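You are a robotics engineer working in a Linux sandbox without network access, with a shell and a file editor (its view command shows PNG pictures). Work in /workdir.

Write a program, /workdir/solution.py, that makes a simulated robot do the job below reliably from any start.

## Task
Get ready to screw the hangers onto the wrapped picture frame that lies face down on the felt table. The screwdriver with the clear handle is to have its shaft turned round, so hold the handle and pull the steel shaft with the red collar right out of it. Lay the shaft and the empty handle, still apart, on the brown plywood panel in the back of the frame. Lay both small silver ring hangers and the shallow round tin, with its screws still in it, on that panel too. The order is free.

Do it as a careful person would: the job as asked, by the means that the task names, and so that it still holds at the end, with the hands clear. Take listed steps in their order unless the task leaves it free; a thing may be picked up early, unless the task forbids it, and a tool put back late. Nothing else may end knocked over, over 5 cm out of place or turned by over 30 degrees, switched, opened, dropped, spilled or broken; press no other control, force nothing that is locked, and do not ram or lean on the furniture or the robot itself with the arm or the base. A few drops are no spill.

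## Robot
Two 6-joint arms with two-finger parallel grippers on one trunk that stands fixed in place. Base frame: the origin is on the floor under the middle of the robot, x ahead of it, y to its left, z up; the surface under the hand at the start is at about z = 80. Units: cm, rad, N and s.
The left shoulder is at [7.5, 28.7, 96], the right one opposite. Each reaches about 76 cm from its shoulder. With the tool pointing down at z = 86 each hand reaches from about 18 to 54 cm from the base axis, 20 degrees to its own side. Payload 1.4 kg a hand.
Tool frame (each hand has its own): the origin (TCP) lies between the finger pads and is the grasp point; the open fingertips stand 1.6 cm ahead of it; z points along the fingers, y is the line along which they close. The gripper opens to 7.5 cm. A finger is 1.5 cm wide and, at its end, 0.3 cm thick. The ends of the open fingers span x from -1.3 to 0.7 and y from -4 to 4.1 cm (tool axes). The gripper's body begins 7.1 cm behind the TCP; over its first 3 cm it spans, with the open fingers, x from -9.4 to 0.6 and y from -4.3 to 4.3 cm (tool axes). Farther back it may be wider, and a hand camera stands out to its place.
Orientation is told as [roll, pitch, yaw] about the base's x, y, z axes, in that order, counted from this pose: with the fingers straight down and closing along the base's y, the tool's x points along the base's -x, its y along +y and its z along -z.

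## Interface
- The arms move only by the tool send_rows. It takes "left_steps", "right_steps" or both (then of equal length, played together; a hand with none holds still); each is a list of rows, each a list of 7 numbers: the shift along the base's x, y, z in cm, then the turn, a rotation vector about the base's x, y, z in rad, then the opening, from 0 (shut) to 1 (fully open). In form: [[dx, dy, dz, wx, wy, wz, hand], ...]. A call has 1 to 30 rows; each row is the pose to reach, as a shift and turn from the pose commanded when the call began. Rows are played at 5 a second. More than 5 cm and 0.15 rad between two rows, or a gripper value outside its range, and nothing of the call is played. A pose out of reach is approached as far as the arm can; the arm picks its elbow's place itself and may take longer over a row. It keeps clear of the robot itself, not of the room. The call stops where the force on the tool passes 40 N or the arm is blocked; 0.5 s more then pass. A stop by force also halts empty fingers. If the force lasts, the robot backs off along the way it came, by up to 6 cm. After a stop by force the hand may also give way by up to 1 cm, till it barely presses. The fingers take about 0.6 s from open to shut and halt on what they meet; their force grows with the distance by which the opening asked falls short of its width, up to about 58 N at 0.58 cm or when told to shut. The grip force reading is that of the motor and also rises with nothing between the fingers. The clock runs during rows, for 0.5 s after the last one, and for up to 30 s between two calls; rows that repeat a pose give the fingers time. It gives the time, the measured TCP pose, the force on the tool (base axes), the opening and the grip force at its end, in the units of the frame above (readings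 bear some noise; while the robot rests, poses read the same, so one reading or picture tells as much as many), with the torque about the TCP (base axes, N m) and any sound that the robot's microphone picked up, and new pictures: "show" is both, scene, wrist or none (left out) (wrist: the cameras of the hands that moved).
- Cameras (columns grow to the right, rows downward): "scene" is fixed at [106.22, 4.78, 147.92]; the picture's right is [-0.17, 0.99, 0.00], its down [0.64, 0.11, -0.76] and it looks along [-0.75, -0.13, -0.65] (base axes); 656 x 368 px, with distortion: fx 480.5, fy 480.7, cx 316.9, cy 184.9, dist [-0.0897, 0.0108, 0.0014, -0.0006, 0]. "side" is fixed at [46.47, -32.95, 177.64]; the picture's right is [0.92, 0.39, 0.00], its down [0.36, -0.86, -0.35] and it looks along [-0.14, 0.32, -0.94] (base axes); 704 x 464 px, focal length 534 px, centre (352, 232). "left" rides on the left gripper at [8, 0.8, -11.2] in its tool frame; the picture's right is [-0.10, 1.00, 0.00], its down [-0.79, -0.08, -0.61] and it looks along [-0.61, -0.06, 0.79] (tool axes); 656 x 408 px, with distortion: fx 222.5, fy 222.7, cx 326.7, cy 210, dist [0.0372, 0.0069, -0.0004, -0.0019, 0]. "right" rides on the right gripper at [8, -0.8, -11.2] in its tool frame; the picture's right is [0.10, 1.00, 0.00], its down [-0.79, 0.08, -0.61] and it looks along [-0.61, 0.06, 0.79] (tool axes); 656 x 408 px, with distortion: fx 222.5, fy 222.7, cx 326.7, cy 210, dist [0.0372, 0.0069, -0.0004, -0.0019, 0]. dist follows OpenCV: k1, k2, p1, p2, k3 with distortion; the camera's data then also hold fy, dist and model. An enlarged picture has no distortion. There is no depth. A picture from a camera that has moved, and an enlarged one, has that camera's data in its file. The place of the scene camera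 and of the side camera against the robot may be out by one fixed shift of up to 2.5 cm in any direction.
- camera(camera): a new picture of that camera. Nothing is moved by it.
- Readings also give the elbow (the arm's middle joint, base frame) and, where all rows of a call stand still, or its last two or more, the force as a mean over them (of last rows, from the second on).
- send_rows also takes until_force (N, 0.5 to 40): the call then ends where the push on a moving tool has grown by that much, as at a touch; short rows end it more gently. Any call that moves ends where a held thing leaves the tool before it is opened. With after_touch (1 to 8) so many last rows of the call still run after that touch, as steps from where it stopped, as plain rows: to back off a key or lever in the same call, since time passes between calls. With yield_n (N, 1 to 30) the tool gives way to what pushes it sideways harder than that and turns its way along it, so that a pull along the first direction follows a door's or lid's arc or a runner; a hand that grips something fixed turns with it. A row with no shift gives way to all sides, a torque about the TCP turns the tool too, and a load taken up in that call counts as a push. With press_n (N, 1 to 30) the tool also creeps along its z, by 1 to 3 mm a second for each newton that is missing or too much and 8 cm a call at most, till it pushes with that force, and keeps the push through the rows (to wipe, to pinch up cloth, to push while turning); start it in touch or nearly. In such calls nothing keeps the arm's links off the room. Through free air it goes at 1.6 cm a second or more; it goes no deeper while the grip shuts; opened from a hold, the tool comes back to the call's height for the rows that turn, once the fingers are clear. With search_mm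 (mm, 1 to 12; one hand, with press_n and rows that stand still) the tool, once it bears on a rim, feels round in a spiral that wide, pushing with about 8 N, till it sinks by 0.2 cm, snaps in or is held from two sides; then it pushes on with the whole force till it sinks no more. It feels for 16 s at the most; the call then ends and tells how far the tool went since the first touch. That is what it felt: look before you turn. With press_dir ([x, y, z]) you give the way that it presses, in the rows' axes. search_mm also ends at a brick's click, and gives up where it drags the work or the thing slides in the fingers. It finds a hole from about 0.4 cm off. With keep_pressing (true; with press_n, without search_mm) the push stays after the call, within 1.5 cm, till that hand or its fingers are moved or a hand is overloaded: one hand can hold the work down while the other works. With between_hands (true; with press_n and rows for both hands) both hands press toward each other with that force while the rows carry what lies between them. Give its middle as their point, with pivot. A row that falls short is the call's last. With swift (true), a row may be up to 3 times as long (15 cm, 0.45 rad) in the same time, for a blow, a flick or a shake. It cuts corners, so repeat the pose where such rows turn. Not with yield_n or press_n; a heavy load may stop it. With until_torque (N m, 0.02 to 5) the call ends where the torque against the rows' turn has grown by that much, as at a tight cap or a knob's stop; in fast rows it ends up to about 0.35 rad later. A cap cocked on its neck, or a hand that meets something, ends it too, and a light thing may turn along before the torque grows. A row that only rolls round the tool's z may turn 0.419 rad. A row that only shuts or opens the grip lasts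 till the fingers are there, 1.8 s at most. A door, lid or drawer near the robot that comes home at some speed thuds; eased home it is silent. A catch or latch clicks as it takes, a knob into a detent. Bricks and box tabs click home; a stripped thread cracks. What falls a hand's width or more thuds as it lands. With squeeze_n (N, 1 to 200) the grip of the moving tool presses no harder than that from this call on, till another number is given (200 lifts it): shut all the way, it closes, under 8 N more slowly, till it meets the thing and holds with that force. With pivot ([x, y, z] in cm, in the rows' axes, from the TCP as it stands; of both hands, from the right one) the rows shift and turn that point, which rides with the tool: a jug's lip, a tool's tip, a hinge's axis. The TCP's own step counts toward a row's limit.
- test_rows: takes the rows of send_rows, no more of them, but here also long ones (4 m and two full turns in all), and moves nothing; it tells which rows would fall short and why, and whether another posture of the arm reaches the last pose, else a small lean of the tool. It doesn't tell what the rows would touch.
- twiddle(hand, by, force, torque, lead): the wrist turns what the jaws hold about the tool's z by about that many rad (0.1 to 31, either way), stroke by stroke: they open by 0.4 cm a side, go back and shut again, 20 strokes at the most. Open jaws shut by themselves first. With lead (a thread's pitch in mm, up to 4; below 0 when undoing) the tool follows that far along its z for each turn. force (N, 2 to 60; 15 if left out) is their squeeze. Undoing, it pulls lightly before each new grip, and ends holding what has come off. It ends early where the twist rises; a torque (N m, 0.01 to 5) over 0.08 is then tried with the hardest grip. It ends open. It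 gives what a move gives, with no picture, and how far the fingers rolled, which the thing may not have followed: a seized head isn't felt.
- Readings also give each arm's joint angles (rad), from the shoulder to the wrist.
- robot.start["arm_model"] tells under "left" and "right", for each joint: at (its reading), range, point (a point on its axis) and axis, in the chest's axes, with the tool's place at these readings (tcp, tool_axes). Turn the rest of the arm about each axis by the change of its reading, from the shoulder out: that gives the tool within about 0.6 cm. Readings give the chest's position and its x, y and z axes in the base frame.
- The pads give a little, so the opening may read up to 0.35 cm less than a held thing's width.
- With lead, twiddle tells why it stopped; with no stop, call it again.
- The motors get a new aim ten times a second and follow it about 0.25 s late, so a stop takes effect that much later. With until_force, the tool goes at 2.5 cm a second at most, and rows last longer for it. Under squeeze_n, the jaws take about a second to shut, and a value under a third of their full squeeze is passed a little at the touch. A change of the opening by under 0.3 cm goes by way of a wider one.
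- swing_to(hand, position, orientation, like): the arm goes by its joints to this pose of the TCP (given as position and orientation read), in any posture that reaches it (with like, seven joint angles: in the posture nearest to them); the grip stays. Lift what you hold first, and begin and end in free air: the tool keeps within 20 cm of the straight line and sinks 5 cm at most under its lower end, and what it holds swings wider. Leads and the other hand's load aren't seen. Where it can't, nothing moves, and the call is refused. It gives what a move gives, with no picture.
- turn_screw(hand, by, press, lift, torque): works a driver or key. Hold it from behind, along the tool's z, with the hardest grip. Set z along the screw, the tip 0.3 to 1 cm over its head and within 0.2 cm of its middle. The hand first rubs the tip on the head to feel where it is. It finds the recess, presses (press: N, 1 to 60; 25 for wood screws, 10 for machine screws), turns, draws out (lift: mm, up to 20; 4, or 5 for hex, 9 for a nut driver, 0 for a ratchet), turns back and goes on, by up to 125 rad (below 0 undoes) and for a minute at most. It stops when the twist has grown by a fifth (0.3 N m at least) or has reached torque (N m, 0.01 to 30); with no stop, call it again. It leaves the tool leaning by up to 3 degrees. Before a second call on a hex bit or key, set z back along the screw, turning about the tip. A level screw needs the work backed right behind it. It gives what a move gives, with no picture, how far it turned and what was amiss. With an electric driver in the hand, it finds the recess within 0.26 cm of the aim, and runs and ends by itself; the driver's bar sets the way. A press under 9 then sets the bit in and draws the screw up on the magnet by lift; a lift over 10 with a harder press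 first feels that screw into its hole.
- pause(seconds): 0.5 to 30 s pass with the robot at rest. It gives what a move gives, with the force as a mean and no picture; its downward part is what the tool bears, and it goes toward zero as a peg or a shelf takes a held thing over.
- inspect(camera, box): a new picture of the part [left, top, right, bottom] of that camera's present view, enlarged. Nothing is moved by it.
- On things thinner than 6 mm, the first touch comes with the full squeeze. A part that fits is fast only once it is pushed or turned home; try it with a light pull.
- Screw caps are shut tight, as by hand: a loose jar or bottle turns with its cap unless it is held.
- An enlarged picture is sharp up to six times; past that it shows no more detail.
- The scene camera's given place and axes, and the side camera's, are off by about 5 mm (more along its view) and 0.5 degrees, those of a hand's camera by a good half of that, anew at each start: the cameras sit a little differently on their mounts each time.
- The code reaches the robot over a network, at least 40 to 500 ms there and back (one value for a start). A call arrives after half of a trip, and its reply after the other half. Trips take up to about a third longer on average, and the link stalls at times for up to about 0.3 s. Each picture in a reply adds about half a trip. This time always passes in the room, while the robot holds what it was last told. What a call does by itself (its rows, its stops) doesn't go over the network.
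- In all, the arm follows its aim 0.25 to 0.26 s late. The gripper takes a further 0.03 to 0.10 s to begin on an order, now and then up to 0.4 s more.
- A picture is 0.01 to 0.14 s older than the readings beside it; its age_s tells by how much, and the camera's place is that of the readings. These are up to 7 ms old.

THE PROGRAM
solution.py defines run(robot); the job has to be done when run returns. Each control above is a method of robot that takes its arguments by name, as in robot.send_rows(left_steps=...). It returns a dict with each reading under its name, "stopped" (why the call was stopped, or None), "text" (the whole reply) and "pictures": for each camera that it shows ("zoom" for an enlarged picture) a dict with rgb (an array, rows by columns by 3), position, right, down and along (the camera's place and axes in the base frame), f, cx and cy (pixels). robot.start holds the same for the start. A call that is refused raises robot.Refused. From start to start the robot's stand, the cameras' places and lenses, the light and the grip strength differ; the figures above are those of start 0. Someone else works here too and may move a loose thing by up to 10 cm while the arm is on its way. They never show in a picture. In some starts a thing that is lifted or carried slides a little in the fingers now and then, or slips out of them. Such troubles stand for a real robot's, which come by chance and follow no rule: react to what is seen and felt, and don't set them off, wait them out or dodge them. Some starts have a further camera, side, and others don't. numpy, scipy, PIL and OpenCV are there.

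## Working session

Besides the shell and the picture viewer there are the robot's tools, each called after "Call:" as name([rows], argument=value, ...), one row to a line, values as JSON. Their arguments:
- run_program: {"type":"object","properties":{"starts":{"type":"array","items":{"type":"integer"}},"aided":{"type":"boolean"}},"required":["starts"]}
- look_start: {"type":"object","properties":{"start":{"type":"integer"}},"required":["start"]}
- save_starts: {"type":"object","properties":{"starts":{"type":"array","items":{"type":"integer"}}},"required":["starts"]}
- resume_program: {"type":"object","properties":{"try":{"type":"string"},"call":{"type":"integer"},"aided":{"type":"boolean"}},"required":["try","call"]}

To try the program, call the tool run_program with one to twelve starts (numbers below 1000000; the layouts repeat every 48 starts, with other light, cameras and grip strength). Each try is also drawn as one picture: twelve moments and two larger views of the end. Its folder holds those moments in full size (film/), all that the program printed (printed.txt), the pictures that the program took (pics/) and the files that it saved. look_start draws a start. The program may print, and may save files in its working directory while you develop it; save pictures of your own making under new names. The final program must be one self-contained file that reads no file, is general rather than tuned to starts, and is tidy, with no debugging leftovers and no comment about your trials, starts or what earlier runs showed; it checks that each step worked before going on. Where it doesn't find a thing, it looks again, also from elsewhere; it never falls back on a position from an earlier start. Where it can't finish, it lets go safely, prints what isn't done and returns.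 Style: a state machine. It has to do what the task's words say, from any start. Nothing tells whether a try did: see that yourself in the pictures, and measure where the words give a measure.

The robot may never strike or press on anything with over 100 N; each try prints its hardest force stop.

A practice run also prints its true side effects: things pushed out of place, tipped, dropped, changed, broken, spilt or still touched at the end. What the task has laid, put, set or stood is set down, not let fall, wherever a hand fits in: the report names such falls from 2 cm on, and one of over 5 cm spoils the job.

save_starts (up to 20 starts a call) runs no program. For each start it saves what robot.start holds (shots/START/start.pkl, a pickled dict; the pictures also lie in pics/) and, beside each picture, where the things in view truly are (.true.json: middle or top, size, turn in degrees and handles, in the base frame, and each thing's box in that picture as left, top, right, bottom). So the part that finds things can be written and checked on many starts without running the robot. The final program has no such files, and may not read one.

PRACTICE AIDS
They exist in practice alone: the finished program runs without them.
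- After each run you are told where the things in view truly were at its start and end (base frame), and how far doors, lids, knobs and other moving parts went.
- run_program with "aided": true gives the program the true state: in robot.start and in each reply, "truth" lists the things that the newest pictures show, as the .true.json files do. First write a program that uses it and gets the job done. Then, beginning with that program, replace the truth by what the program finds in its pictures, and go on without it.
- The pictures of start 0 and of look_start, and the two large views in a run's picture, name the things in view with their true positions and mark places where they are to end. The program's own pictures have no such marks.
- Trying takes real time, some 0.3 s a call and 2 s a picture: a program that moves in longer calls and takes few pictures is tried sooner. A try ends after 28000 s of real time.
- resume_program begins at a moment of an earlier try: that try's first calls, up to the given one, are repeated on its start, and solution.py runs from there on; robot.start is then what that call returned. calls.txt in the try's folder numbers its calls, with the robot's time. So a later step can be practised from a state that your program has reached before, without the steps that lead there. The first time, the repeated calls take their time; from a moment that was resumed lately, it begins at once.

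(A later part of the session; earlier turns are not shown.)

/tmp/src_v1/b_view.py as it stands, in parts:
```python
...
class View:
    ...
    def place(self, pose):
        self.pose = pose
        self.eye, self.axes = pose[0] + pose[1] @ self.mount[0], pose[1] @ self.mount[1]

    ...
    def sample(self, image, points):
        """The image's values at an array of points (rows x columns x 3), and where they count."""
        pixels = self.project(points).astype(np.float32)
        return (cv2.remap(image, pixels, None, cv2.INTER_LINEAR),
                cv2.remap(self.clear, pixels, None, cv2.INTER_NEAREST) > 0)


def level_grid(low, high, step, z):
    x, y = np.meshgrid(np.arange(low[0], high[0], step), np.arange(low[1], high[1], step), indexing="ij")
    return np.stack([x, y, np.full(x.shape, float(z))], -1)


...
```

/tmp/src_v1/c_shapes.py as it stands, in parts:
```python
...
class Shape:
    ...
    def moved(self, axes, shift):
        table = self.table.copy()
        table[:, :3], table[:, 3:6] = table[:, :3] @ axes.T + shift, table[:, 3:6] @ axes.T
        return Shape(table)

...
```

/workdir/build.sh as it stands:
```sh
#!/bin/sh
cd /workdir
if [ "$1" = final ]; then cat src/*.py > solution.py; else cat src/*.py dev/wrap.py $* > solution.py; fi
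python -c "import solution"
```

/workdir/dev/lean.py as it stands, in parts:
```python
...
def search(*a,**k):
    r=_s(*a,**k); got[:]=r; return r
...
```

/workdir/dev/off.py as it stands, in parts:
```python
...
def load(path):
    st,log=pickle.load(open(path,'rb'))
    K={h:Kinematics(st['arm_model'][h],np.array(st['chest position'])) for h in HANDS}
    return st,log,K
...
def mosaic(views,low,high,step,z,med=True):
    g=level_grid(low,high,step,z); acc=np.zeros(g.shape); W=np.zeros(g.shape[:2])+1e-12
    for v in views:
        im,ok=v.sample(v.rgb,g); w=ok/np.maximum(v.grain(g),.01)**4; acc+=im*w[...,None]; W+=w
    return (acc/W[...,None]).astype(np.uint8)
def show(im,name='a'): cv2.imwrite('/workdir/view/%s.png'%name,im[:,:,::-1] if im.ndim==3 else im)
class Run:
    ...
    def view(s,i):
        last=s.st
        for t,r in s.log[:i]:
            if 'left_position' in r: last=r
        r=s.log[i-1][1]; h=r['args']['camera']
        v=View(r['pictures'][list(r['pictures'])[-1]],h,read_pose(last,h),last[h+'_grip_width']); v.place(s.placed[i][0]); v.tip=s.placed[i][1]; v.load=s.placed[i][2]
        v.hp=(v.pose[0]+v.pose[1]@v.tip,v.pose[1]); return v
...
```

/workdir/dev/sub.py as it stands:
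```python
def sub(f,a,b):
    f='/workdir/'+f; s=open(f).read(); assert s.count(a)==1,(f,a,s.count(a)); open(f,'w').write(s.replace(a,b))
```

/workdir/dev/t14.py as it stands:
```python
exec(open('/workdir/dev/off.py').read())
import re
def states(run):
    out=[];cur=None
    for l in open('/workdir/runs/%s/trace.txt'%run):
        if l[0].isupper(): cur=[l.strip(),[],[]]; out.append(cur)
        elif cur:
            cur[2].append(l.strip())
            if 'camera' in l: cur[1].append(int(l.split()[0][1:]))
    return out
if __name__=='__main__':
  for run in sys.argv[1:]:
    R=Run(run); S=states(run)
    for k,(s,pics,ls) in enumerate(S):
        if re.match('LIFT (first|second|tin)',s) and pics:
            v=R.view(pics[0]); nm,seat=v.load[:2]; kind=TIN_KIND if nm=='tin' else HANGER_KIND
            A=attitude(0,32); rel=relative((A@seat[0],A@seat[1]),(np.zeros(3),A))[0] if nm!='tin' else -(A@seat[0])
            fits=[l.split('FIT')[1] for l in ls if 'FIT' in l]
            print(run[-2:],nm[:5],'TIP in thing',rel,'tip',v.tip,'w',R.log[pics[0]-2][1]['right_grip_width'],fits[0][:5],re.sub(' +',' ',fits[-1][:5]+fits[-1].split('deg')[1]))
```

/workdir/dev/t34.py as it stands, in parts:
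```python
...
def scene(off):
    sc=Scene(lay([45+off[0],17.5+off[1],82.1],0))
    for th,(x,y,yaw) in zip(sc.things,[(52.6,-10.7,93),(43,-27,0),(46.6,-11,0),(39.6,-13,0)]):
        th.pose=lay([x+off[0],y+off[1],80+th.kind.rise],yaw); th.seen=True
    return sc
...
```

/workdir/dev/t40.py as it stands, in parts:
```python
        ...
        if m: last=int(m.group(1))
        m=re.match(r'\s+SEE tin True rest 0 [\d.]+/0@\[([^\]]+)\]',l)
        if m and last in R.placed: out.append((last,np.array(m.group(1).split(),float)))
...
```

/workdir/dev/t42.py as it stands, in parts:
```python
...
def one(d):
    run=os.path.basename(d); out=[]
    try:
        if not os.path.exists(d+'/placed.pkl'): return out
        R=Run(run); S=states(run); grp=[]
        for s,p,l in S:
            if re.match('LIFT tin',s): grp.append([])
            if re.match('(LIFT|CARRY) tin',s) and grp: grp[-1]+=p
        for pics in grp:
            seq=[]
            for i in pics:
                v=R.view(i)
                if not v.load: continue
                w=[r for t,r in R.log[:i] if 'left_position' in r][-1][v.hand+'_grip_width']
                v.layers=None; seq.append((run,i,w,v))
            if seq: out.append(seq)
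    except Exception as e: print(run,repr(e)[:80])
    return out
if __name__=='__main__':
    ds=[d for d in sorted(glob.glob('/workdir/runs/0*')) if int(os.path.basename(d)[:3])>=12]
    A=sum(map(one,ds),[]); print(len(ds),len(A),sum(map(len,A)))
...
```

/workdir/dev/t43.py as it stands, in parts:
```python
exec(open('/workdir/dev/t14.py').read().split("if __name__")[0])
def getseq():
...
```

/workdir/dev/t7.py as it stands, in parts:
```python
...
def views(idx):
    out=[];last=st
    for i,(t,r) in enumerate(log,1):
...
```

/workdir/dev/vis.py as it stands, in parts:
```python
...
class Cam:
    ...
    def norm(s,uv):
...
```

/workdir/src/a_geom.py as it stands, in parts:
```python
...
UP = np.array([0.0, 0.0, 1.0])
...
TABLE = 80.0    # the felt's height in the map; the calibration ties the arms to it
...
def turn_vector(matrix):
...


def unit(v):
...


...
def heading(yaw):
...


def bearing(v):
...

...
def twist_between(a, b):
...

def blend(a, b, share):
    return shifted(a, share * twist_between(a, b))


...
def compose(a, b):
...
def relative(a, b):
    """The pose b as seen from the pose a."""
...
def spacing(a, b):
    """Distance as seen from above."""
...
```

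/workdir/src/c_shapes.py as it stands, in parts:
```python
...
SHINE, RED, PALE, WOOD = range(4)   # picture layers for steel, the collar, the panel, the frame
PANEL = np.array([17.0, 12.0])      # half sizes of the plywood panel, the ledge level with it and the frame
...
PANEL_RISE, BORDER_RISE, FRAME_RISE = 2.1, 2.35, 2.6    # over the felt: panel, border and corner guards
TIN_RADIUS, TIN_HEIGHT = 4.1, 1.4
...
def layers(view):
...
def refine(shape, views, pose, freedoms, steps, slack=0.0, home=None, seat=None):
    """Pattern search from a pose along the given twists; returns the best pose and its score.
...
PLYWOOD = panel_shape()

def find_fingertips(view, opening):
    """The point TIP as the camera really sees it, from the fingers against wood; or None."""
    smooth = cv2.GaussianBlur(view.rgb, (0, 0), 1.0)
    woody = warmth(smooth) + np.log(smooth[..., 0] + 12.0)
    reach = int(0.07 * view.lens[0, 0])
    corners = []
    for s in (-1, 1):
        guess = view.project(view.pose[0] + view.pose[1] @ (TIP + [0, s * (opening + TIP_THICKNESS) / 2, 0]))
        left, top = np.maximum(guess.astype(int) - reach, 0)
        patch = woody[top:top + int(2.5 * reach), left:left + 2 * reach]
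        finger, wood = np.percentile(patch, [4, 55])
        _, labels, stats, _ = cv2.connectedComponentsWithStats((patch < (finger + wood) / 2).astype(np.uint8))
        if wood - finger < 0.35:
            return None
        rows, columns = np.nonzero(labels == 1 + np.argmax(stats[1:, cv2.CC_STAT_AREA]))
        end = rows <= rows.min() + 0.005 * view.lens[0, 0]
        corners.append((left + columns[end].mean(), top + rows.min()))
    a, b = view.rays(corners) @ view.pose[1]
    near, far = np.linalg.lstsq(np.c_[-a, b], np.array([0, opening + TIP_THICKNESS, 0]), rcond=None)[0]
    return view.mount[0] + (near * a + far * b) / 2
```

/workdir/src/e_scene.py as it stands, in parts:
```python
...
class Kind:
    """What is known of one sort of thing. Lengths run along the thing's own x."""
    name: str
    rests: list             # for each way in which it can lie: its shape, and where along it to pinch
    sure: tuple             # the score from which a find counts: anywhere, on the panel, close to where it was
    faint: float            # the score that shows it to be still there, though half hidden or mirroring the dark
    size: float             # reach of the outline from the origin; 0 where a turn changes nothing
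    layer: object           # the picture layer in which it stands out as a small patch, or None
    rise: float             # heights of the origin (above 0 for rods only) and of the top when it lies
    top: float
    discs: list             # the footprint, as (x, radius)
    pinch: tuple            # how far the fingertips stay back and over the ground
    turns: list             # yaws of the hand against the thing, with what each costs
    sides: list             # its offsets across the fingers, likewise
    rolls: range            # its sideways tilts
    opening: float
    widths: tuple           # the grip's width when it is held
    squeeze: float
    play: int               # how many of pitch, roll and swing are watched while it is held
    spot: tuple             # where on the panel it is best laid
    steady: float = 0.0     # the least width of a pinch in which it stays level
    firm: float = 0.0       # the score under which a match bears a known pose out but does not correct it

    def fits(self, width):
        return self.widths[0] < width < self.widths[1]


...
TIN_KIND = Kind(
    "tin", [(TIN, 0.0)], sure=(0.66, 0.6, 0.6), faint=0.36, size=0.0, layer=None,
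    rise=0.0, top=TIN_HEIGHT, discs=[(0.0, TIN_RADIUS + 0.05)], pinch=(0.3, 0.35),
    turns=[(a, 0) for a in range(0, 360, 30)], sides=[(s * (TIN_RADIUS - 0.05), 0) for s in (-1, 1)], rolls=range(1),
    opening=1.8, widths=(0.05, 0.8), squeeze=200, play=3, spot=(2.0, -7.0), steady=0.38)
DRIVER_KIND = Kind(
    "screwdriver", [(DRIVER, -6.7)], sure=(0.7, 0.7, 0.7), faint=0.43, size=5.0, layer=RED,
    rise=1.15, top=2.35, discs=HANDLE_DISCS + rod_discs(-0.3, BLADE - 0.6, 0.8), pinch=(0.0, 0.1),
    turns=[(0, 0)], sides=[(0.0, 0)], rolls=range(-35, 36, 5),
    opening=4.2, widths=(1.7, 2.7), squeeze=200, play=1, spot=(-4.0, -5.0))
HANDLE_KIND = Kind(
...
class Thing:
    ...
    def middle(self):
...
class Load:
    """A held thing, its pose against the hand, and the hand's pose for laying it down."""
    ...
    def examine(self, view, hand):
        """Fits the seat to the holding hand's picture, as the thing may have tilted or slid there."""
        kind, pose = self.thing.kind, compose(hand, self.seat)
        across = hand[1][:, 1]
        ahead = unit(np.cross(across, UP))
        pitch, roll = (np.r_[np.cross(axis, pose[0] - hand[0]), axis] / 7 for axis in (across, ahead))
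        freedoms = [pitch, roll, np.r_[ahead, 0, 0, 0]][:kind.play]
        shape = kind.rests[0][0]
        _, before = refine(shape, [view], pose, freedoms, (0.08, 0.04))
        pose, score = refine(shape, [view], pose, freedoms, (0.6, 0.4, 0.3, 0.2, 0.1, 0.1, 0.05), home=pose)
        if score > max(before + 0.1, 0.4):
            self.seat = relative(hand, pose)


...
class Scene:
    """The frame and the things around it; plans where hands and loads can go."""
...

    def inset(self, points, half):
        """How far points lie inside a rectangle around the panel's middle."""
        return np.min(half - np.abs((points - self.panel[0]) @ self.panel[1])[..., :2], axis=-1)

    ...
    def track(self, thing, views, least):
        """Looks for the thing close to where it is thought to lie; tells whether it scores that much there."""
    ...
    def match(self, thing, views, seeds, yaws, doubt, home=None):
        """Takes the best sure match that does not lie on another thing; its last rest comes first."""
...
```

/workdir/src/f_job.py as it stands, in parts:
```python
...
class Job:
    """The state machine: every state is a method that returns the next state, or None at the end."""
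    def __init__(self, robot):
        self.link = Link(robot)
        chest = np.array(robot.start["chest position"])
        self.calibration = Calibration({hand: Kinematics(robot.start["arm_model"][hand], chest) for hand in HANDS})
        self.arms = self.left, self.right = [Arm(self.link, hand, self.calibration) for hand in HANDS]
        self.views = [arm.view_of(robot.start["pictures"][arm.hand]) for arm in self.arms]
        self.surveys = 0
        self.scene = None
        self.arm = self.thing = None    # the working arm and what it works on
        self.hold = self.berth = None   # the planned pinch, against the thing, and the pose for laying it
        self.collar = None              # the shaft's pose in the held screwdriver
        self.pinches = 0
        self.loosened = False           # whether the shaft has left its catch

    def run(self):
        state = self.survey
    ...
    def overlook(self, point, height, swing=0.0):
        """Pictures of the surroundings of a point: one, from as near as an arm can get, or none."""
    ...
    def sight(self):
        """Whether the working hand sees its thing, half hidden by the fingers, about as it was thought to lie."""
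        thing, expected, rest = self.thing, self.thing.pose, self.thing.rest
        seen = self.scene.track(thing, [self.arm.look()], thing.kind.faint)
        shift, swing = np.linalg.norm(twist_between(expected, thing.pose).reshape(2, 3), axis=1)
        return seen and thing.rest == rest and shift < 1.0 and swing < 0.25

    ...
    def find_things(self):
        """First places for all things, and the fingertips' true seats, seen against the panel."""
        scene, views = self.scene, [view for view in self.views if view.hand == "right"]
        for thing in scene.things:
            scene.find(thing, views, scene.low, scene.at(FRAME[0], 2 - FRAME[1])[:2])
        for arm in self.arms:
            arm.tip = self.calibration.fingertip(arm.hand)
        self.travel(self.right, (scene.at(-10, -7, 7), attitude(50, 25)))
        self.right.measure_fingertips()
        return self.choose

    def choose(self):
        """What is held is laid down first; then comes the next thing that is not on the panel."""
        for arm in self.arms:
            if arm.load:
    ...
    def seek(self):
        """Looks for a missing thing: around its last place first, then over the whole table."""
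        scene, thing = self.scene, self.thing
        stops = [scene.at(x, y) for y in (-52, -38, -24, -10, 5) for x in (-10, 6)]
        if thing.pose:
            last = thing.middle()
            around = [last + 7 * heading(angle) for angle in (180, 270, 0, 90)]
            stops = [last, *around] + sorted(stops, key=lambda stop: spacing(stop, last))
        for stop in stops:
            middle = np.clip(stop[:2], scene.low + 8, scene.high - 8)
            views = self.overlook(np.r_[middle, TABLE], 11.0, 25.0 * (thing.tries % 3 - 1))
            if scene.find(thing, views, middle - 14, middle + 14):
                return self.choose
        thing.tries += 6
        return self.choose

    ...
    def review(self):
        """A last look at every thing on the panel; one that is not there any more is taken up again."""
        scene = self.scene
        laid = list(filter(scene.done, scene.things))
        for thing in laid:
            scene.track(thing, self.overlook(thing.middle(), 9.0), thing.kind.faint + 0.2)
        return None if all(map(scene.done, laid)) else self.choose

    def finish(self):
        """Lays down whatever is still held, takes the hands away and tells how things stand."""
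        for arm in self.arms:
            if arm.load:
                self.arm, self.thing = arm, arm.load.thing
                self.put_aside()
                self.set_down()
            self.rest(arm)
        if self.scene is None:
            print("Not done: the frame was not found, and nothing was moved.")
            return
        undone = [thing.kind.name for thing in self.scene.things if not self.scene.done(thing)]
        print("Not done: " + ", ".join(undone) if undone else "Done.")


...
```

View /workdir/view/a.png

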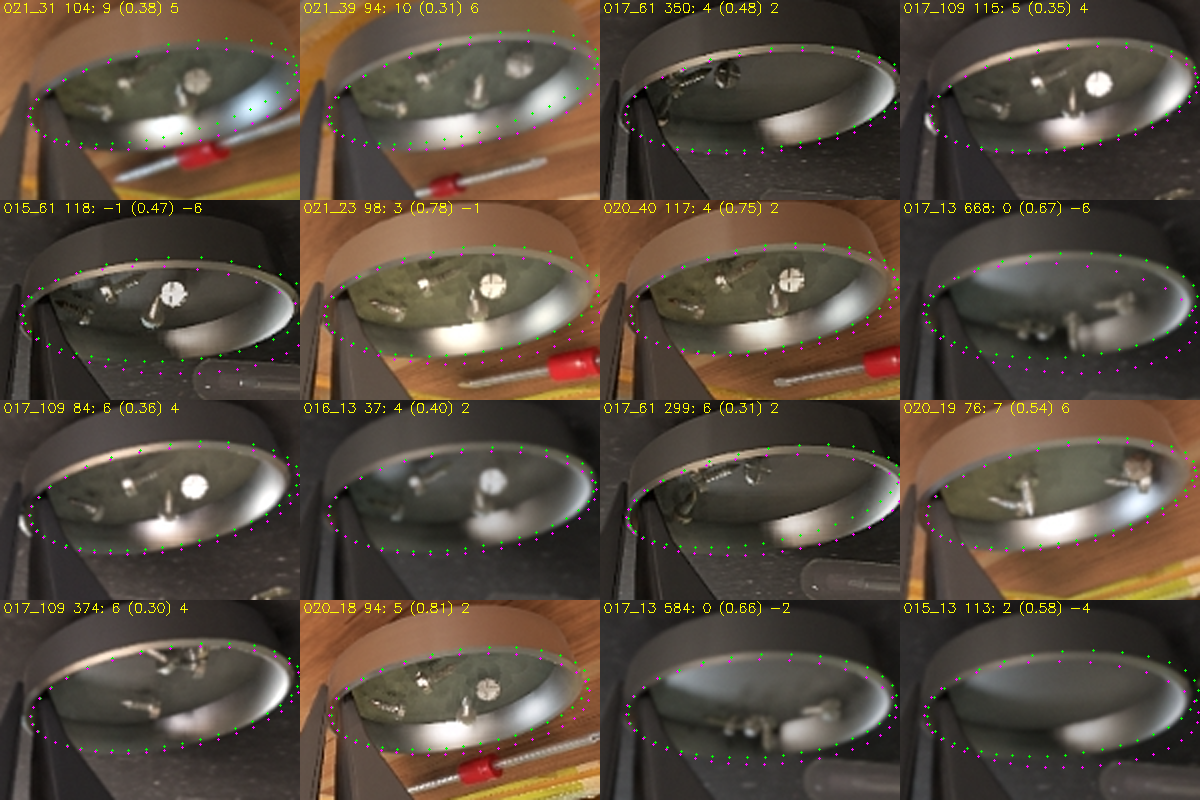

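```bash
cd /workdir && rm -rf src_bak_2345 && cp -r src src_bak_2345 && cat > /tmp/e.py <<'E'
exec(open('/workdir/dev/sub.py').read())
f='src/e_scene.py'
sub(f,'''        """Fits the seat to the holding hand's picture, as the thing may have tilted or slid there."""
        kind, pose = self.thing.kind, compose(hand, self.seat)
        across = hand[1][:, 1]
        ahead = unit(np.cross(across, UP))
        pitch, roll = (np.r_[np.cross(axis, pose[0] - hand[0]), axis] / 7 for axis in (across, ahead))
        freedoms = [pitch, roll, np.r_[ahead, 0, 0, 0]][:kind.play]
        shape = kind.rests[0][0]
        _, before = refine(shape, [view], pose, freedoms, (0.08, 0.04))
        pose, score = refine(shape, [view], pose, freedoms, (0.6, 0.4, 0.3, 0.2, 0.1, 0.1, 0.05), home=pose)
        if score > max(before + 0.1, 0.4):
            self.seat = relative(hand, pose)
''','''        """Fits the seat to the holding hand's picture: a rod may droop ahead, the tin to the side."""
        kind, pose, across = self.thing.kind, compose(hand, self.seat), hand[1][:, 1]
        hinge = across if kind.rise else unit(np.cross(across, UP))
        droop = np.r_[np.cross(hinge, pose[0] - hand[0]), hinge] / 7
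        steps = 0.6, 0.4, 0.3, 0.2, 0.1, 0.05
        pose, score = refine(kind.rests[0][0], [view], pose, [droop], steps, 0.25, home=pose)
        if score > 0.4:
            self.seat = relative(hand, pose)
''')
sub(f,"    play: int               # how many of pitch, roll and swing are watched while it is held\n","")
sub(f,"    steady: float = 0.0 ","    droops: bool = False    # whether its weight can turn it in the fingers\n    steady: float = 0.0 ")
sub(f,"play=0, ","") if False else None
s=open(f).read().replace("play=0, ","").replace("play=3, spot=(2.0, -7.0)","spot=(2.0, -7.0), droops=True").replace("play=1, spot=(-4.0, -5.0)","spot=(-4.0, -5.0), droops=True"); open(f,'w').write(s)
sub('src/f_job.py','kind.play','kind.droops')
E
python /tmp/e.py; grep -n "play\|droops" src/*.py
cat > dev/t46.py <<'E'
exec(open('/workdir/dev/t14.py').read().split("if __name__")[0])
import os
D={'tin':[],'screwdriver':[]}
for d in sorted(glob.glob('/workdir/runs/0*')):
    run=os.path.basename(d)
    if int(run[:3])<11 or not os.path.exists(d+'/placed.pkl') or int(run[:3]) in (15,16,17,22,23,24): continue
    R=Run(run)
    for s,p,l in states(run):
        m=re.match('(LIFT|CARRY|PRESENT) (tin|screwdriver)',s)
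        if not m: continue
        kind=TIN_KIND if m[2]=='tin' else DRIVER_KIND
        if m[1]=='LIFT': L=None; seq=[]; D[m[2]].append((run,seq))
        for i in p:
            v=R.view(i)
            if not v.load: continue
            if L is None: L=Load(Thing(kind),v.load[1]); s0=v.load[1]
            L.examine(v,v.hp); a=lambda s:np.degrees(turn_vector(s[1]@s0[1].T))
            seq.append('%.0f'%(a(L.seat)[1] if kind.rise else np.linalg.norm(a(L.seat)))+('/%.0f'%a(v.load[1])[1] if kind.rise and abs(a(v.load[1])[1])>.5 else ''))
for k,l in D.items(): print(k,' | '.join('%s: %s'%(r.replace('start',''),' '.join(s)) for r,s in l))
E
python dev/t46.py
```

```text
src/e_scene.py:25:    droops: bool = False    # whether its weight can turn it in the fingers
src/e_scene.py:48:    opening=1.8, widths=(0.05, 0.8), squeeze=200, spot=(2.0, -7.0), droops=True, steady=0.38)
src/e_scene.py:53:    opening=4.2, widths=(1.7, 2.7), squeeze=200, spot=(-4.0, -5.0), droops=True)
src/f_job.py:98:        if arm.has_load() and kind.droops:
tin 011_3: 1 2 4 5 | 011_4: 0 0 0 0 | 011_48: 0 5 7 7 | 011_49: 9 9 9 9 | 011_5: 0 3 4 5 | 011_68: 7 9 8 8 | 011_70: 7 8 7 7 | 011_72: 0 0 8 9 | 011_8: 0 0 0 1 | 011_9: 3 5 5 6 | 011_96: 0 2 5 7 | 011_97: 9 9 9 9 | 012_10: 8 9 | 012_10: 0 0 7 7 | 012_11: 1 2 | 012_11: 0 0 9 10 | 012_12: 2 3 | 012_12: 9 11 11 11 | 012_13: 7 9 | 012_13: 0 0 0 0 | 012_14: 1 2 4 5 | 012_15: 2 4 | 012_15: 0 8 7 8 8 | 019_16: 0 1 3 3 | 019_17: 0 1 1 2 | 020_12: 1 4 5 7 | 020_16: 0 0 2 1 | 020_18: 1 3 5 5 | 020_19: 4 | 020_19: 5 7 7 7 | 020_39: 0 5 6 7 | 020_40: 0 1 2 5 | 021_19: 3 7 7 8 | 021_23: 0 0 2 4 | 021_31: 0 0 5 6 | 021_39: 5 5 7 7 | 021_4: 6 | 021_4: 0 5 5 5 | 021_40: 0 0 2 2 | 025_0: 5 6 6 7 | 025_19: 5 5 7 7 | 025_23: 1 5 6 6 | 025_31: 0 1 1 4 | 025_4: 6 6 8 8 |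 025_40: 0 1 6 5
screwdriver 011_3: -2 1 1 0 | 011_4: -1 | 011_4: -2 -2 -0 -1 | 011_48: -2 -1 -2 -2 | 011_49: 0 -1 -1 -1 | 011_5: -2 -2 -2 -2 | 011_68: -2 -1 -2 -2 | 011_70: -1 -1 -1 -1 | 011_72: -2 -1 -2 -1 | 011_8: -2 -2 -2 -2 | 011_9: -2 1 -0 1 | 011_96: -1 -1 -1 -1 | 011_97: 0 0 0 0 | 012_10: 0 0 -3 -0 | 012_11: -2 -2 -1 -1 | 012_12: 0 0 | 012_12: 0 2 2 2 | 012_13: -2 -2 -2 -2 | 012_14: -3 -2 | 012_14: -1 -1 -1 -1 | 012_15: -2 -2 | 012_15: -1 -2 -1 -1 | 018_16: -2 | 018_17: -2 | 018_18: 0 | 018_19: -2 | 018_39: -1 | 018_40: -2 | 019_16: 0 | 019_16: -2 -2 -2 -2 | 019_17: -1 | 019_17: 0 0 0 | 020_12: 0 | 020_12: 0 0 0 | 020_16: 0 | 020_16: 0 0 0 0 | 020_16: 2 2 | 020_18: 0 | 020_18: 0 0 -9 | 020_19: -3 | 020_19: 0 0 | 020_19: -1 | 020_19: -0 -2 -2 | 020_39: 0 | 020_39: 0 0 -2 | 020_39: 0 2 2 | 020_40: -1 | 020_40: 0 | 020_40: -6 -7/-6 -6/-6 -6/-6 | 021_19: -2 -2 | 021_19: 0 -2 -2 | 021_23: 0 | 021_23: 0 -3 0 | 021_31: -2 -1 | 021_31: 0 0 0 | 021_39: -2 | 021_39: 0 0 -2 | 021_4: -2 | 021_4: -2 -2 -2 -2 | 021_40: -2 | 021_40: -1 -2 -2 -1 | 025_0: -1 -1 -2 -2 | 025_19: -2 -2 -2 -2 | 025_23: 0 0 -2 -2 | 025_31: 0 0 0 0 | 025_4: -2 -2 -1 -1 | 025_40: -0 -2 -0 2
```

```bash
cd /workdir && cat > /tmp/e.py <<'E'
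exec(open('/workdir/dev/sub.py').read())
f='src/e_scene.py'
sub(f,'''        steps = 0.6, 0.4, 0.3, 0.2, 0.1, 0.05
        pose, score = refine(kind.rests[0][0], [view], pose, [droop], steps, 0.25, home=pose)
        if score > 0.4:
''','''        fit = partial(refine, kind.rests[0][0], [view], pose, [droop], slack=0.0 if kind.rise else 0.25, home=pose)
        _, before = fit((0.08, 0.04))
        pose, score = fit((0.6, 0.4, 0.3, 0.2, 0.1, 0.1, 0.05))
        if score > max(before + 0.1, 0.4):
''')
E
python /tmp/e.py; python dev/t46.py
```

```text
tin 011_3: 0 0 4 4 | 011_4: 0 0 0 0 | 011_48: 0 5 5 5 | 011_49: 9 9 9 9 | 011_5: 0 0 4 4 | 011_68: 7 7 7 7 | 011_70: 7 7 7 7 | 011_72: 0 0 8 8 | 011_8: 0 0 0 0 | 011_9: 0 5 5 5 | 011_96: 0 0 5 5 | 011_97: 9 9 9 9 | 012_10: 8 8 | 012_10: 0 0 7 7 | 012_11: 0 0 | 012_11: 0 0 9 9 | 012_12: 0 0 | 012_12: 9 9 9 9 | 012_13: 7 7 | 012_13: 0 0 0 0 | 012_14: 0 0 4 4 | 012_15: 0 0 | 012_15: 0 8 8 8 8 | 019_16: 0 0 0 3 | 019_17: 0 0 0 0 | 020_12: 0 4 4 4 | 020_16: 0 0 0 0 | 020_18: 0 3 3 3 | 020_19: 4 | 020_19: 5 5 5 5 | 020_39: 0 5 5 5 | 020_40: 0 0 0 5 | 021_19: 3 7 7 7 | 021_23: 0 0 0 4 | 021_31: 0 0 5 5 | 021_39: 5 5 5 5 | 021_4: 6 | 021_4: 0 5 5 5 | 021_40: 0 0 0 0 | 025_0: 5 5 5 5 | 025_19: 5 5 5 5 | 025_23: 0 5 5 5 | 025_31: 0 0 0 4 | 025_4: 6 6 6 6 | 025_40: 0 0 6 6
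screwdriver 011_3: 0 0 0 0 | 011_4: 0 | 011_4: 0 0 0 0 | 011_48: 0 0 0 0 | 011_49: 0 0 0 0 | 011_5: 0 0 0 0 | 011_68: 0 0 0 0 | 011_70: 0 0 0 0 | 011_72: 0 0 0 0 | 011_8: 0 0 0 0 | 011_9: 0 0 0 0 | 011_96: 0 0 0 0 | 011_97: 0 0 0 0 | 012_10: 0 0 0 0 | 012_11: 0 0 0 0 | 012_12: 0 0 | 012_12: 0 0 0 0 | 012_13: 0 0 0 0 | 012_14: 0 0 | 012_14: 0 0 0 0 | 012_15: 0 0 | 012_15: 0 0 0 0 | 018_16: 0 | 018_17: 0 | 018_18: 0 | 018_19: 0 | 018_39: 0 | 018_40: 0 | 019_16: 0 | 019_16: 0 0 0 0 | 019_17: 0 | 019_17: 0 0 0 | 020_12: 0 | 020_12: 0 0 0 | 020_16: 0 | 020_16: 0 0 0 0 | 020_16: 0 0 | 020_18: 0 | 020_18: 0 0 -9 | 020_19: 0 | 020_19: 0 0 | 020_19: 0 | 020_19: 0 0 0 | 020_39: 0 | 020_39: 0 0 0 | 020_39: 0 0 0 | 020_40: 0 | 020_40: 0 | 020_40: -6 -6/-6 -6/-6 -6/-6 | 021_19: 0 0 | 021_19: 0 0 0 | 021_23: 0 | 021_23: 0 0 0 | 021_31: 0 0 | 021_31: 0 0 0 | 021_39: 0 | 021_39: 0 0 0 | 021_4: 0 | 021_4: 0 0 0 0 | 021_40: 0 | 021_40: 0 0 0 0 | 025_0: 0 0 0 0 | 025_19: 0 0 0 0 | 025_23: 0 0 0 0 | 025_31: 0 0 0 0 | 025_4: 0 0 0 0 | 025_40: 0 0 0 0
```

```bash
cd /workdir && cat > dev/t47.py <<'E'
exec(open('/workdir/dev/t14.py').read().split("if __name__")[0])
import os
def glints(view,place):
    step=0.08
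    grid=level_grid(place-4,place+4,step,place[2]+0.4)
    image,seen=view.sample(layers(view),grid)
    disc=cv2.getStructuringElement(cv2.MORPH_ELLIPSE,(13,13))
    bright=cv2.morphologyEx(np.ascontiguousarray(image[...,WOOD]),cv2.MORPH_TOPHAT,disc)>0.3
    m=bright&seen&(spacing(grid,place)<3.2)
    return m.sum()*step**2,m,view.sample(view.rgb,grid)[0]
L=[]
for d in sorted(glob.glob('/workdir/runs/0*')):
    run=os.path.basename(d)
    if int(run[:3])<10 or not os.path.exists(d+'/placed.pkl') or int(run[:3]) in (22,23,24): continue
    try: R=Run(run)
    except Exception: continue
    for s,p,ls in states(run):
        if not re.match('REVIEW|SEEK tin',s): continue
        i=None
        for l in ls:
            if 'camera' in l: i=int(l.split()[0][1:])
            m=re.match(r'SEE tin True rest 0 [\d.]+/0@\[([^\]]+)\]',l)
            if m and i in R.placed:
                P=np.array(m[1].split(),float); v=R.view(i)
                if spacing(v.eye,P)<14: L.append((*glints(v,P),run,s[:3]))
L.sort(key=lambda e:e[0]); print(len(L),np.round([e[0] for e in L],1))
ims=[]
for a,m,im,run,s in L[:18]+L[18::max(1,(len(L)-18)//14)][:14]:
    im=cv2.resize(im[:100,:100],(150,150)); c,_=cv2.findContours(cv2.resize(m[:100,:100].astype(np.uint8),(150,150)),1,2); cv2.drawContours(im,c,-1,(255,0,255),1)
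    cv2.putText(im,'%s %s %.1f'%(run.replace('start',''),s,a),(3,12),0,.42,(255,255,0)); ims.append(im)
while len(ims)%8: ims.append(ims[0]*0)
show(np.vstack([np.hstack(ims[k:k+8]) for k in range(0,len(ims),8)]))
E
python dev/t47.py
```

```text
65 [0.  0.  0.  0.  0.  0.  0.  0.  0.5 0.7 0.9 1.  1.  1.  1.  1.1 1.1 1.1 1.1 1.2 1.2 1.3 1.4 1.4 1.4 1.4 1.4 1.4 1.4 1.4 1.5 1.5 1.5 1.5 1.5 1.6 1.6 1.6 1.6 1.6 1.6 1.7
 1.7 1.7 1.7 1.7 1.7 1.7 1.7 1.8 1.8 1.8 1.8 1.8 1.9 1.9 1.9 1.9 2.  2.  2.1 2.2 2.8 3.8 4. ]
```

View /workdir/view/a.png

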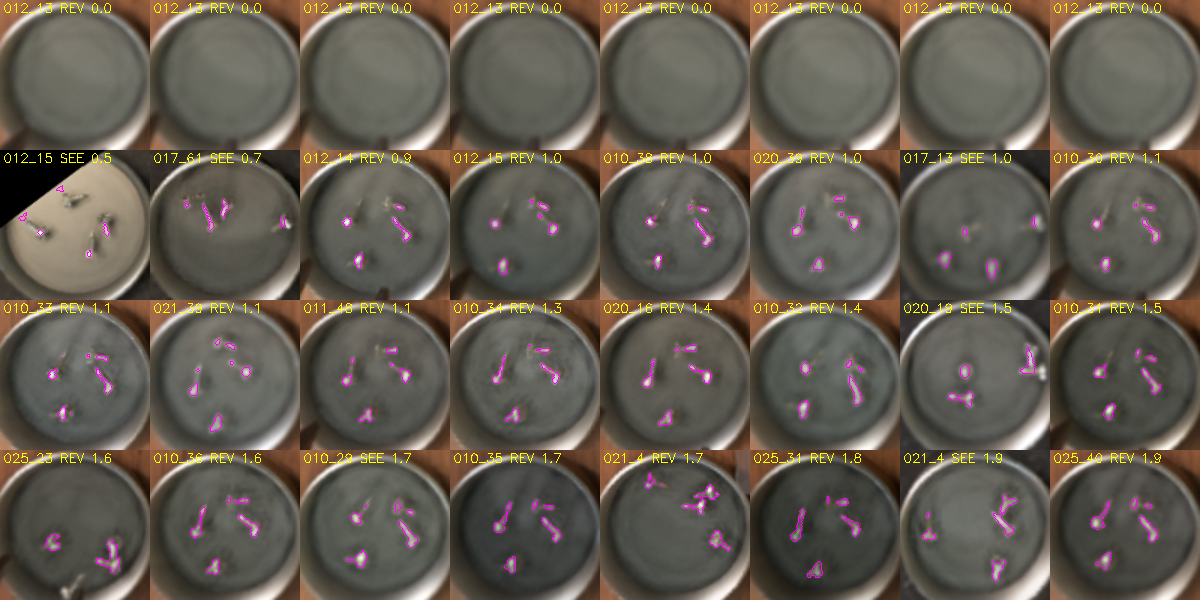

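```bash
cd /workdir && cat > /tmp/e.py <<'E'
exec(open('/workdir/dev/sub.py').read())
sub('src/c_shapes.py','''def find_fingertips(view, opening):''','''def shows_screws(view, tin):
    """Whether small bright things glint on the floor of a tin that stands at this place."""
    step = 0.08
    grid = level_grid(tin - TIN_RADIUS, tin + TIN_RADIUS, step, tin[2] + 0.4)
    image, seen = view.sample(layers(view), grid)
    disc = cv2.getStructuringElement(cv2.MORPH_ELLIPSE, (13, 13))
    glints = cv2.morphologyEx(image[..., WOOD].copy(), cv2.MORPH_TOPHAT, disc) > 0.3
    return np.sum(glints & seen & (spacing(grid, tin) < TIN_RADIUS - 0.9)) * step**2 > 0.15


def find_fingertips(view, opening):''')
f='src/f_job.py'
sub(f,'''            scene.track(thing, self.overlook(thing.middle(), 9.0), thing.kind.faint + 0.2)
''','''            views = self.overlook(thing.middle(), 9.0)
            if scene.track(thing, views, thing.kind.faint + 0.2) and thing.kind is TIN_KIND:
                self.spilt = not shows_screws(views[0], thing.pose[0])
''')
sub(f,'''        self.loosened = False           # whether the shaft has left its catch
''','''        self.loosened = False           # whether the shaft has left its catch
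        self.spilt = False              # whether the laid tin was seen to be empty
''')
sub(f,'''        print("Not done: " + ", ".join(undone) if undone else "Done.")''','''        if undone:
            print("Not done: not seen lying on the panel:", ", ".join(undone))
        if self.spilt:
            print("Not done: no screws are seen in the tin.")
        if not undone and not self.spilt:
            print("Done.")''')
E
python /tmp/e.py
cat > dev/t48.py <<'E'
exec(open('/workdir/dev/t14.py').read().split("if __name__")[0])
import os
from collections import defaultdict
D=defaultdict(list); rng=np.random.default_rng(0)
for d in sorted(glob.glob('/workdir/runs/0*')):
    run=os.path.basename(d)
    if int(run[:3]) not in (10,11,25): continue
    R=Run(run); P=R.panel; S=states(run)
    for k,(s,p,ls) in enumerate(S):
        m=re.match('(SET_DOWN \w+|REVIEW|GRASP \w+|APPROACH \w+|EYE_COLLAR)',s)
        if not m or not p: continue
        V=[R.view(i) for i in p if i in R.placed]
        if not V: continue
        if m[1]!='REVIEW': V=V[:1]
        a=rng.uniform(0,360,20); off=np.array([heading(x) for x in a])*rng.uniform(2,10,20)[:,None]
        sc=PLYWOOD.score(V,P[0]+np.vstack([[0,0,0],off]),np.repeat(P[1][None],21,0),0.35)
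        D[m[1]].append(sc)
for k,l in D.items():
    l=np.array(l); print('%-22s'%k,len(l),'at home',np.percentile(l[:,0],[0,10,50,100]),'off',np.percentile(l[:,1:],[50,80,90,97,100]))
E
python dev/t48.py
```

```text
APPROACH screwdriver   30 at home [0.09 0.11 0.13 0.2 ] off [0.01 0.05 0.08 0.11 0.19]
GRASP screwdriver      30 at home [0.04 0.05 0.07 0.1 ] off [0.02 0.04 0.05 0.06 0.11]
EYE_COLLAR             28 at home [0.08 0.23 0.31 0.44] off [0.01 0.11 0.15 0.23 0.32]
SET_DOWN shaft         28 at home [0.16 0.17 0.23 0.3 ] off [-0.    0.05  0.09  0.14  0.25]
SET_DOWN handle        28 at home [0.13 0.14 0.24 0.5 ] off [0.01 0.07 0.11 0.18 0.29]
APPROACH tin           28 at home [0.05 0.06 0.08 0.2 ] off [0.01 0.05 0.08 0.14 0.23]
GRASP tin              28 at home [0.01 0.02 0.04 0.17] off [0.01 0.04 0.06 0.09 0.17]
SET_DOWN tin           28 at home [0.15 0.21 0.27 0.35] off [0.   0.07 0.1  0.17 0.27]
APPROACH hanger        59 at home [0.07 0.13 0.19 0.27] off [0.02 0.07 0.11 0.15 0.23]
GRASP hanger           59 at home [0.04 0.07 0.12 0.18] off [0.01 0.05 0.07 0.1  0.16]
SET_DOWN hanger        56 at home [0.25 0.38 0.49 0.64] off [0.   0.12 0.19 0.28 0.54]
REVIEW                 28 at home [0.61 0.66 0.71 0.82] off [0.   0.11 0.2  0.3  0.57]/workdir/dev/t48.py:10: SyntaxWarning: invalid escape sequence '\w'
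  m=re.match('(SET_DOWN \w+|REVIEW|GRASP \w+|APPROACH \w+|EYE_COLLAR)',s)
```

```bash
cd /workdir && cat > dev/t49.py <<'E'
exec(open('/workdir/dev/t14.py').read().split("if __name__")[0])
import os
out=[]
for d in sorted(glob.glob('/workdir/runs/0*')):
    run=os.path.basename(d)
    if int(run[:3]) not in (10,11,12,19,20,21,25): continue
    R=Run(run); P=R.panel; S=states(run); n=0
    for k,(s,p,ls) in enumerate(S):
        if not (s.startswith('REVIEW') or s.startswith('SEEK') and len(p)>=10) or not p: continue
        n+=1
        if n>2: break
        V=[R.view(i) for i in p if i in R.placed]; t=time.time()
        seeds = level_grid((30, -10), (66, 40), 2, TABLE + PANEL_RISE).reshape(-1, 3)
        m = search(PLYWOOD, V, seeds, np.arange(-40, 41, 8.0), 15, (1, 0.5, 0.25, 0.12), 2, 0.35)
        out.append((s[:4],run,len(V),m[0][1],spacing(m[0][0][0],P[0]),bearing(m[0][0][1][:,0])-bearing(P[1][:,0]),time.time()-t))
for kind in ('REVI','SEEK'):
    a=np.array([o[2:] for o in out if o[0]==kind]); print(kind,len(a)); 
    if len(a): print(np.percentile(a,[0,10,50,90,100],axis=0).T)
print([o for o in out if o[4]>.6])
E
python dev/t49.py
```

```text
REVI 49
[[ 3.    4.    5.    5.    5.  ]
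 [ 0.65  0.68  0.73  0.79  0.82]
 [ 0.    0.    0.12  1.    1.13]
 [-0.5  -0.46  0.    0.12  0.46]
 [ 0.61  0.78  0.98  1.38  1.56]]
SEEK 4
[[10.   11.5  15.   15.   15.  ]
 [ 0.57  0.58  0.63  0.71  0.73]
 [ 0.12  0.12  0.5   0.98  1.03]
 [ 0.    0.    0.    0.    0.  ]
 [ 1.6   1.84  2.5   2.6   2.6 ]]
[('REVI', '010_start32', 4, 0.7434740470293721, np.float64(0.6199999999999974), 0.0, 1.3321797847747803), ('REVI', '011_start48', 5, 0.7272010286993846, np.float64(0.8800568163476745), 0.0, 1.499108076095581), ('REVI', '011_start68', 5, 0.6866371047797984, np.float64(1.0000499987500624), -0.4583662361046586, 0.9493515491485596), ('REVI', '011_start70', 5, 0.7682410163845581, np.float64(0.7611832893594024), 0.4583662361046592, 1.0447208881378174), ('REVI', '011_start8', 5, 0.7720891241608739, np.float64(0.75), 0.0, 0.9630470275878906), ('REVI', '011_start96', 5, 0.6963944399056154, np.float64(1.1199999999999974), -0.4583662361046586, 0.9751071929931641), ('REVI', '012_start12', 5, 0.6921937932478546, np.float64(1.0071742649611337), -0.45836623610465854, 1.097337245941162), ('REVI', '012_start15', 5, 0.7614296605078769, np.float64(0.6199999999999974), 0.0, 0.8454020023345947), ('REVI', '019_start17', 5, 0.7360289476464755, np.float64(1.0), -0.4583662361046586, 0.7838437557220459), ('REVI', '019_start17', 5, 0.7626592059407652, np.float64(1.0), -0.4583662361046586, 0.8665308952331543), ('REVI', '020_start12', 5, 0.7322487170859723, np.float64(0.9899999999999949), -0.45836623610465854, 0.9658041000366211), ('REVI', '020_start16', 5, 0.782380999826993, np.float64(0.75), 0.0, 1.0161325931549072), ('REVI', '020_start18', 5, 0.7317202357811623, np.float64(0.7400675644831376), 4.440892098500626e-16, 0.9206066131591797), ('REVI', '020_start19', 3, 0.7426733096165634, np.float64(0.8881441324469833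), -0.4583662361046586, 0.6475129127502441), ('SEEK', '020_start19', 15, 0.7316394743013985, np.float64(1.0283968105745958), 0.0, 2.59106707572937), ('SEEK', '021_start19', 15, 0.5698977687821309, np.float64(0.8782368700982645), 0.0, 2.409738302230835), ('REVI', '021_start39', 5, 0.7287617260351211, np.float64(1.0), -0.4583662361046586, 0.9566271305084229), ('REVI', '021_start40', 5, 0.6666397680446876, np.float64(1.1300000000000026), 0.0, 1.1324164867401123), ('REVI', '025_start0', 5, 0.7005705102285077, np.float64(1.0000499987500624), -0.4965634224467134, 1.1694490909576416)]
```

```bash
cd /workdir && cat > dev/t50.py <<'E'
exec(open('/workdir/dev/t14.py').read().split("if __name__")[0])
ims=[]
for run in ('025_start0','021_start40','011_start96'):
    R=Run(run); P=R.panel; S=states(run)
    p=[p for s,p,l in S if s.startswith('REVIEW')][0]; V=[R.view(i) for i in p]
    seeds = level_grid((30, -10), (66, 40), 2, TABLE + PANEL_RISE).reshape(-1, 3)
    m = search(PLYWOOD, V, seeds, np.arange(-40, 41, 8.0), 15, (1, 0.5, 0.25, 0.12), 2, 0.35)
    print(run,P[0],m[0][0][0]-P[0],m[0][1],PLYWOOD.score(V,P[0][None],P[1][None],.35))
    low=P[0][:2]-[27,22]; st=.11; im=mosaic(V,low,P[0][:2]+[27,22],st,82.2).copy()
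    for Q,c in ((P,(0,255,0)),(m[0][0],(255,0,255))):
        for q in Q[0]+PLYWOOD.table[:,:3]@Q[1].T: cv2.circle(im,tuple(int(a) for a in ((q[:2]-low)/st)[::-1]),2,c,-1)
    ims.append(im[:490,:400][::-1,::-1])
show(np.hstack(ims))
E
python dev/t50.py
```

```text
025_start0 [44.38 17.62 82.1 ] [-1.    0.01  0.  ] 0.7005705102285077 [0.71]
021_start40 [49.88 17.5  82.1 ] [-1.13  0.    0.  ] 0.6666397680446876 [0.62]
011_start96 [44.5  17.75 82.1 ] [-1.12  0.    0.  ] 0.6963944399056154 [0.67]
```

View /workdir/view/a.png

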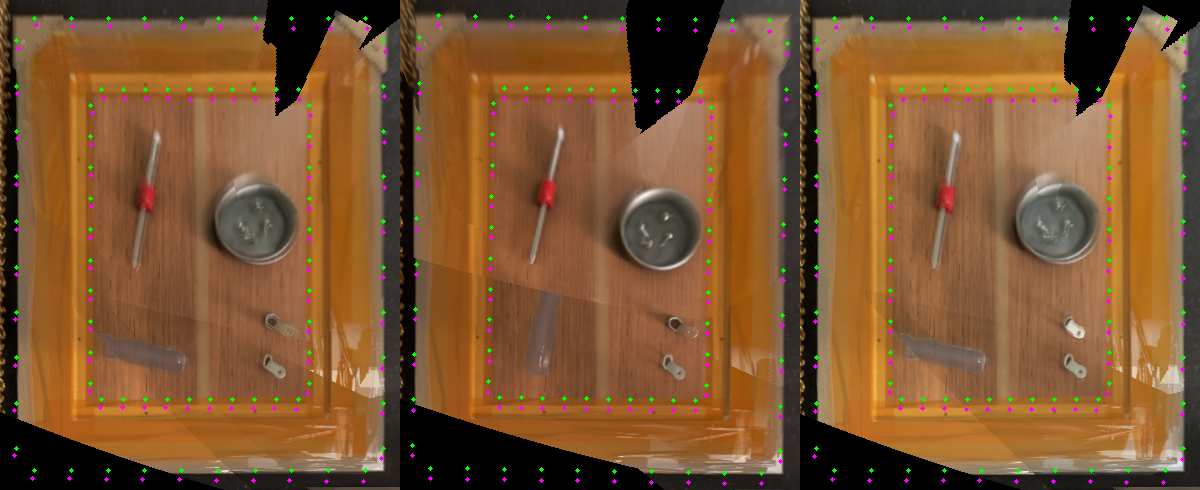

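```bash
cd /workdir && cat > /tmp/e.py <<'E'
exec(open('/workdir/dev/sub.py').read())
sub('src/a_geom.py','''def blend(a, b, share):''','''def difference(a, b):
    """The distance and the angle between two poses."""
    return np.linalg.norm(twist_between(a, b).reshape(2, 3), axis=1)


def blend(a, b, share):''')
sub('src/c_shapes.py','''def shows_screws(view, tin):''','''def find_plywood(views):
    """The pose of the panel's middle, wherever in the arms' reach it lies; or None."""
    seeds = level_grid((30, -10), (66, 40), 2, TABLE + PANEL_RISE).reshape(-1, 3)
    matches = search(PLYWOOD, views, seeds, np.arange(-40, 41, 8.0), 15, (1, 0.5, 0.25, 0.12), 2, 0.35)
    return matches[0][0] if matches and matches[0][1] > 0.45 else None


def shows_screws(view, tin):''')
sub('src/e_scene.py','''    def inset(self, points, half):''','''    def follow_panel(self, views):
        """Takes note of it where these pictures show that the frame has been moved."""
        panel = find_plywood(views)
        if panel and difference(self.panel, panel) @ [1, PANEL[0]] > 2:
            self.panel = panel

    def inset(self, points, half):''')
f='src/f_job.py'
sub(f,'''        seeds = level_grid((30, -10), (66, 40), 2, TABLE + PANEL_RISE).reshape(-1, 3)
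        matches = search(PLYWOOD, self.views, seeds, np.arange(-40, 41, 8.0), 15, (1, 0.5, 0.25, 0.12), 2, 0.35)
        if not matches or matches[0][1] < 0.45:
            return self.survey
        self.scene = Scene(matches[0][0])
''','''        panel = find_plywood(self.views)
        if panel is None:
            return self.survey
        self.scene = Scene(panel)
''')
sub(f,"np.linalg.norm(twist_between(expected, thing.pose).reshape(2, 3), axis=1)","difference(expected, thing.pose)")
sub(f,'''        for stop in stops:
''','''        taken = []
        for stop in stops:
''')
sub(f,'''                return self.choose
        thing.tries += 6
''','''                return self.choose
            taken += views
        scene.follow_panel(taken)
        thing.tries += 6
''')
sub(f,'''        """A last look at every thing on the panel; one that is not there any more is taken up again."""
''','''        """A last look at the panel and at every thing on it; one that is not there is taken up again."""
''')
sub(f,'''        for thing in laid:
            views = self.overlook(thing.middle(), 9.0)
''','''        looks = [self.overlook(thing.middle(), 9.0) for thing in laid]
        scene.follow_panel(sum(looks, []))
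        for thing, views in zip(laid, looks):
''')
E
python /tmp/e.py
cat > dev/shiftp.py <<'E'


_ft=Job.find_things
def _find_things(self):
    r=_ft(self); rng=np.random.default_rng(int(abs(self.link.robot.start['right_position'][0])*1000))
    d=rng.uniform(5,9)*heading(rng.uniform(0,360)); self.scene.panel=(self.scene.panel[0]+d,self.scene.panel[1]); print('belief off by',d)
    return r
Job.find_things=_find_things
E
./build.sh dev/shiftp.py; python - <<'E'
exec(open('/workdir/dev/off.py').read())
print(find_plywood([]))
E
```

```text
None
```

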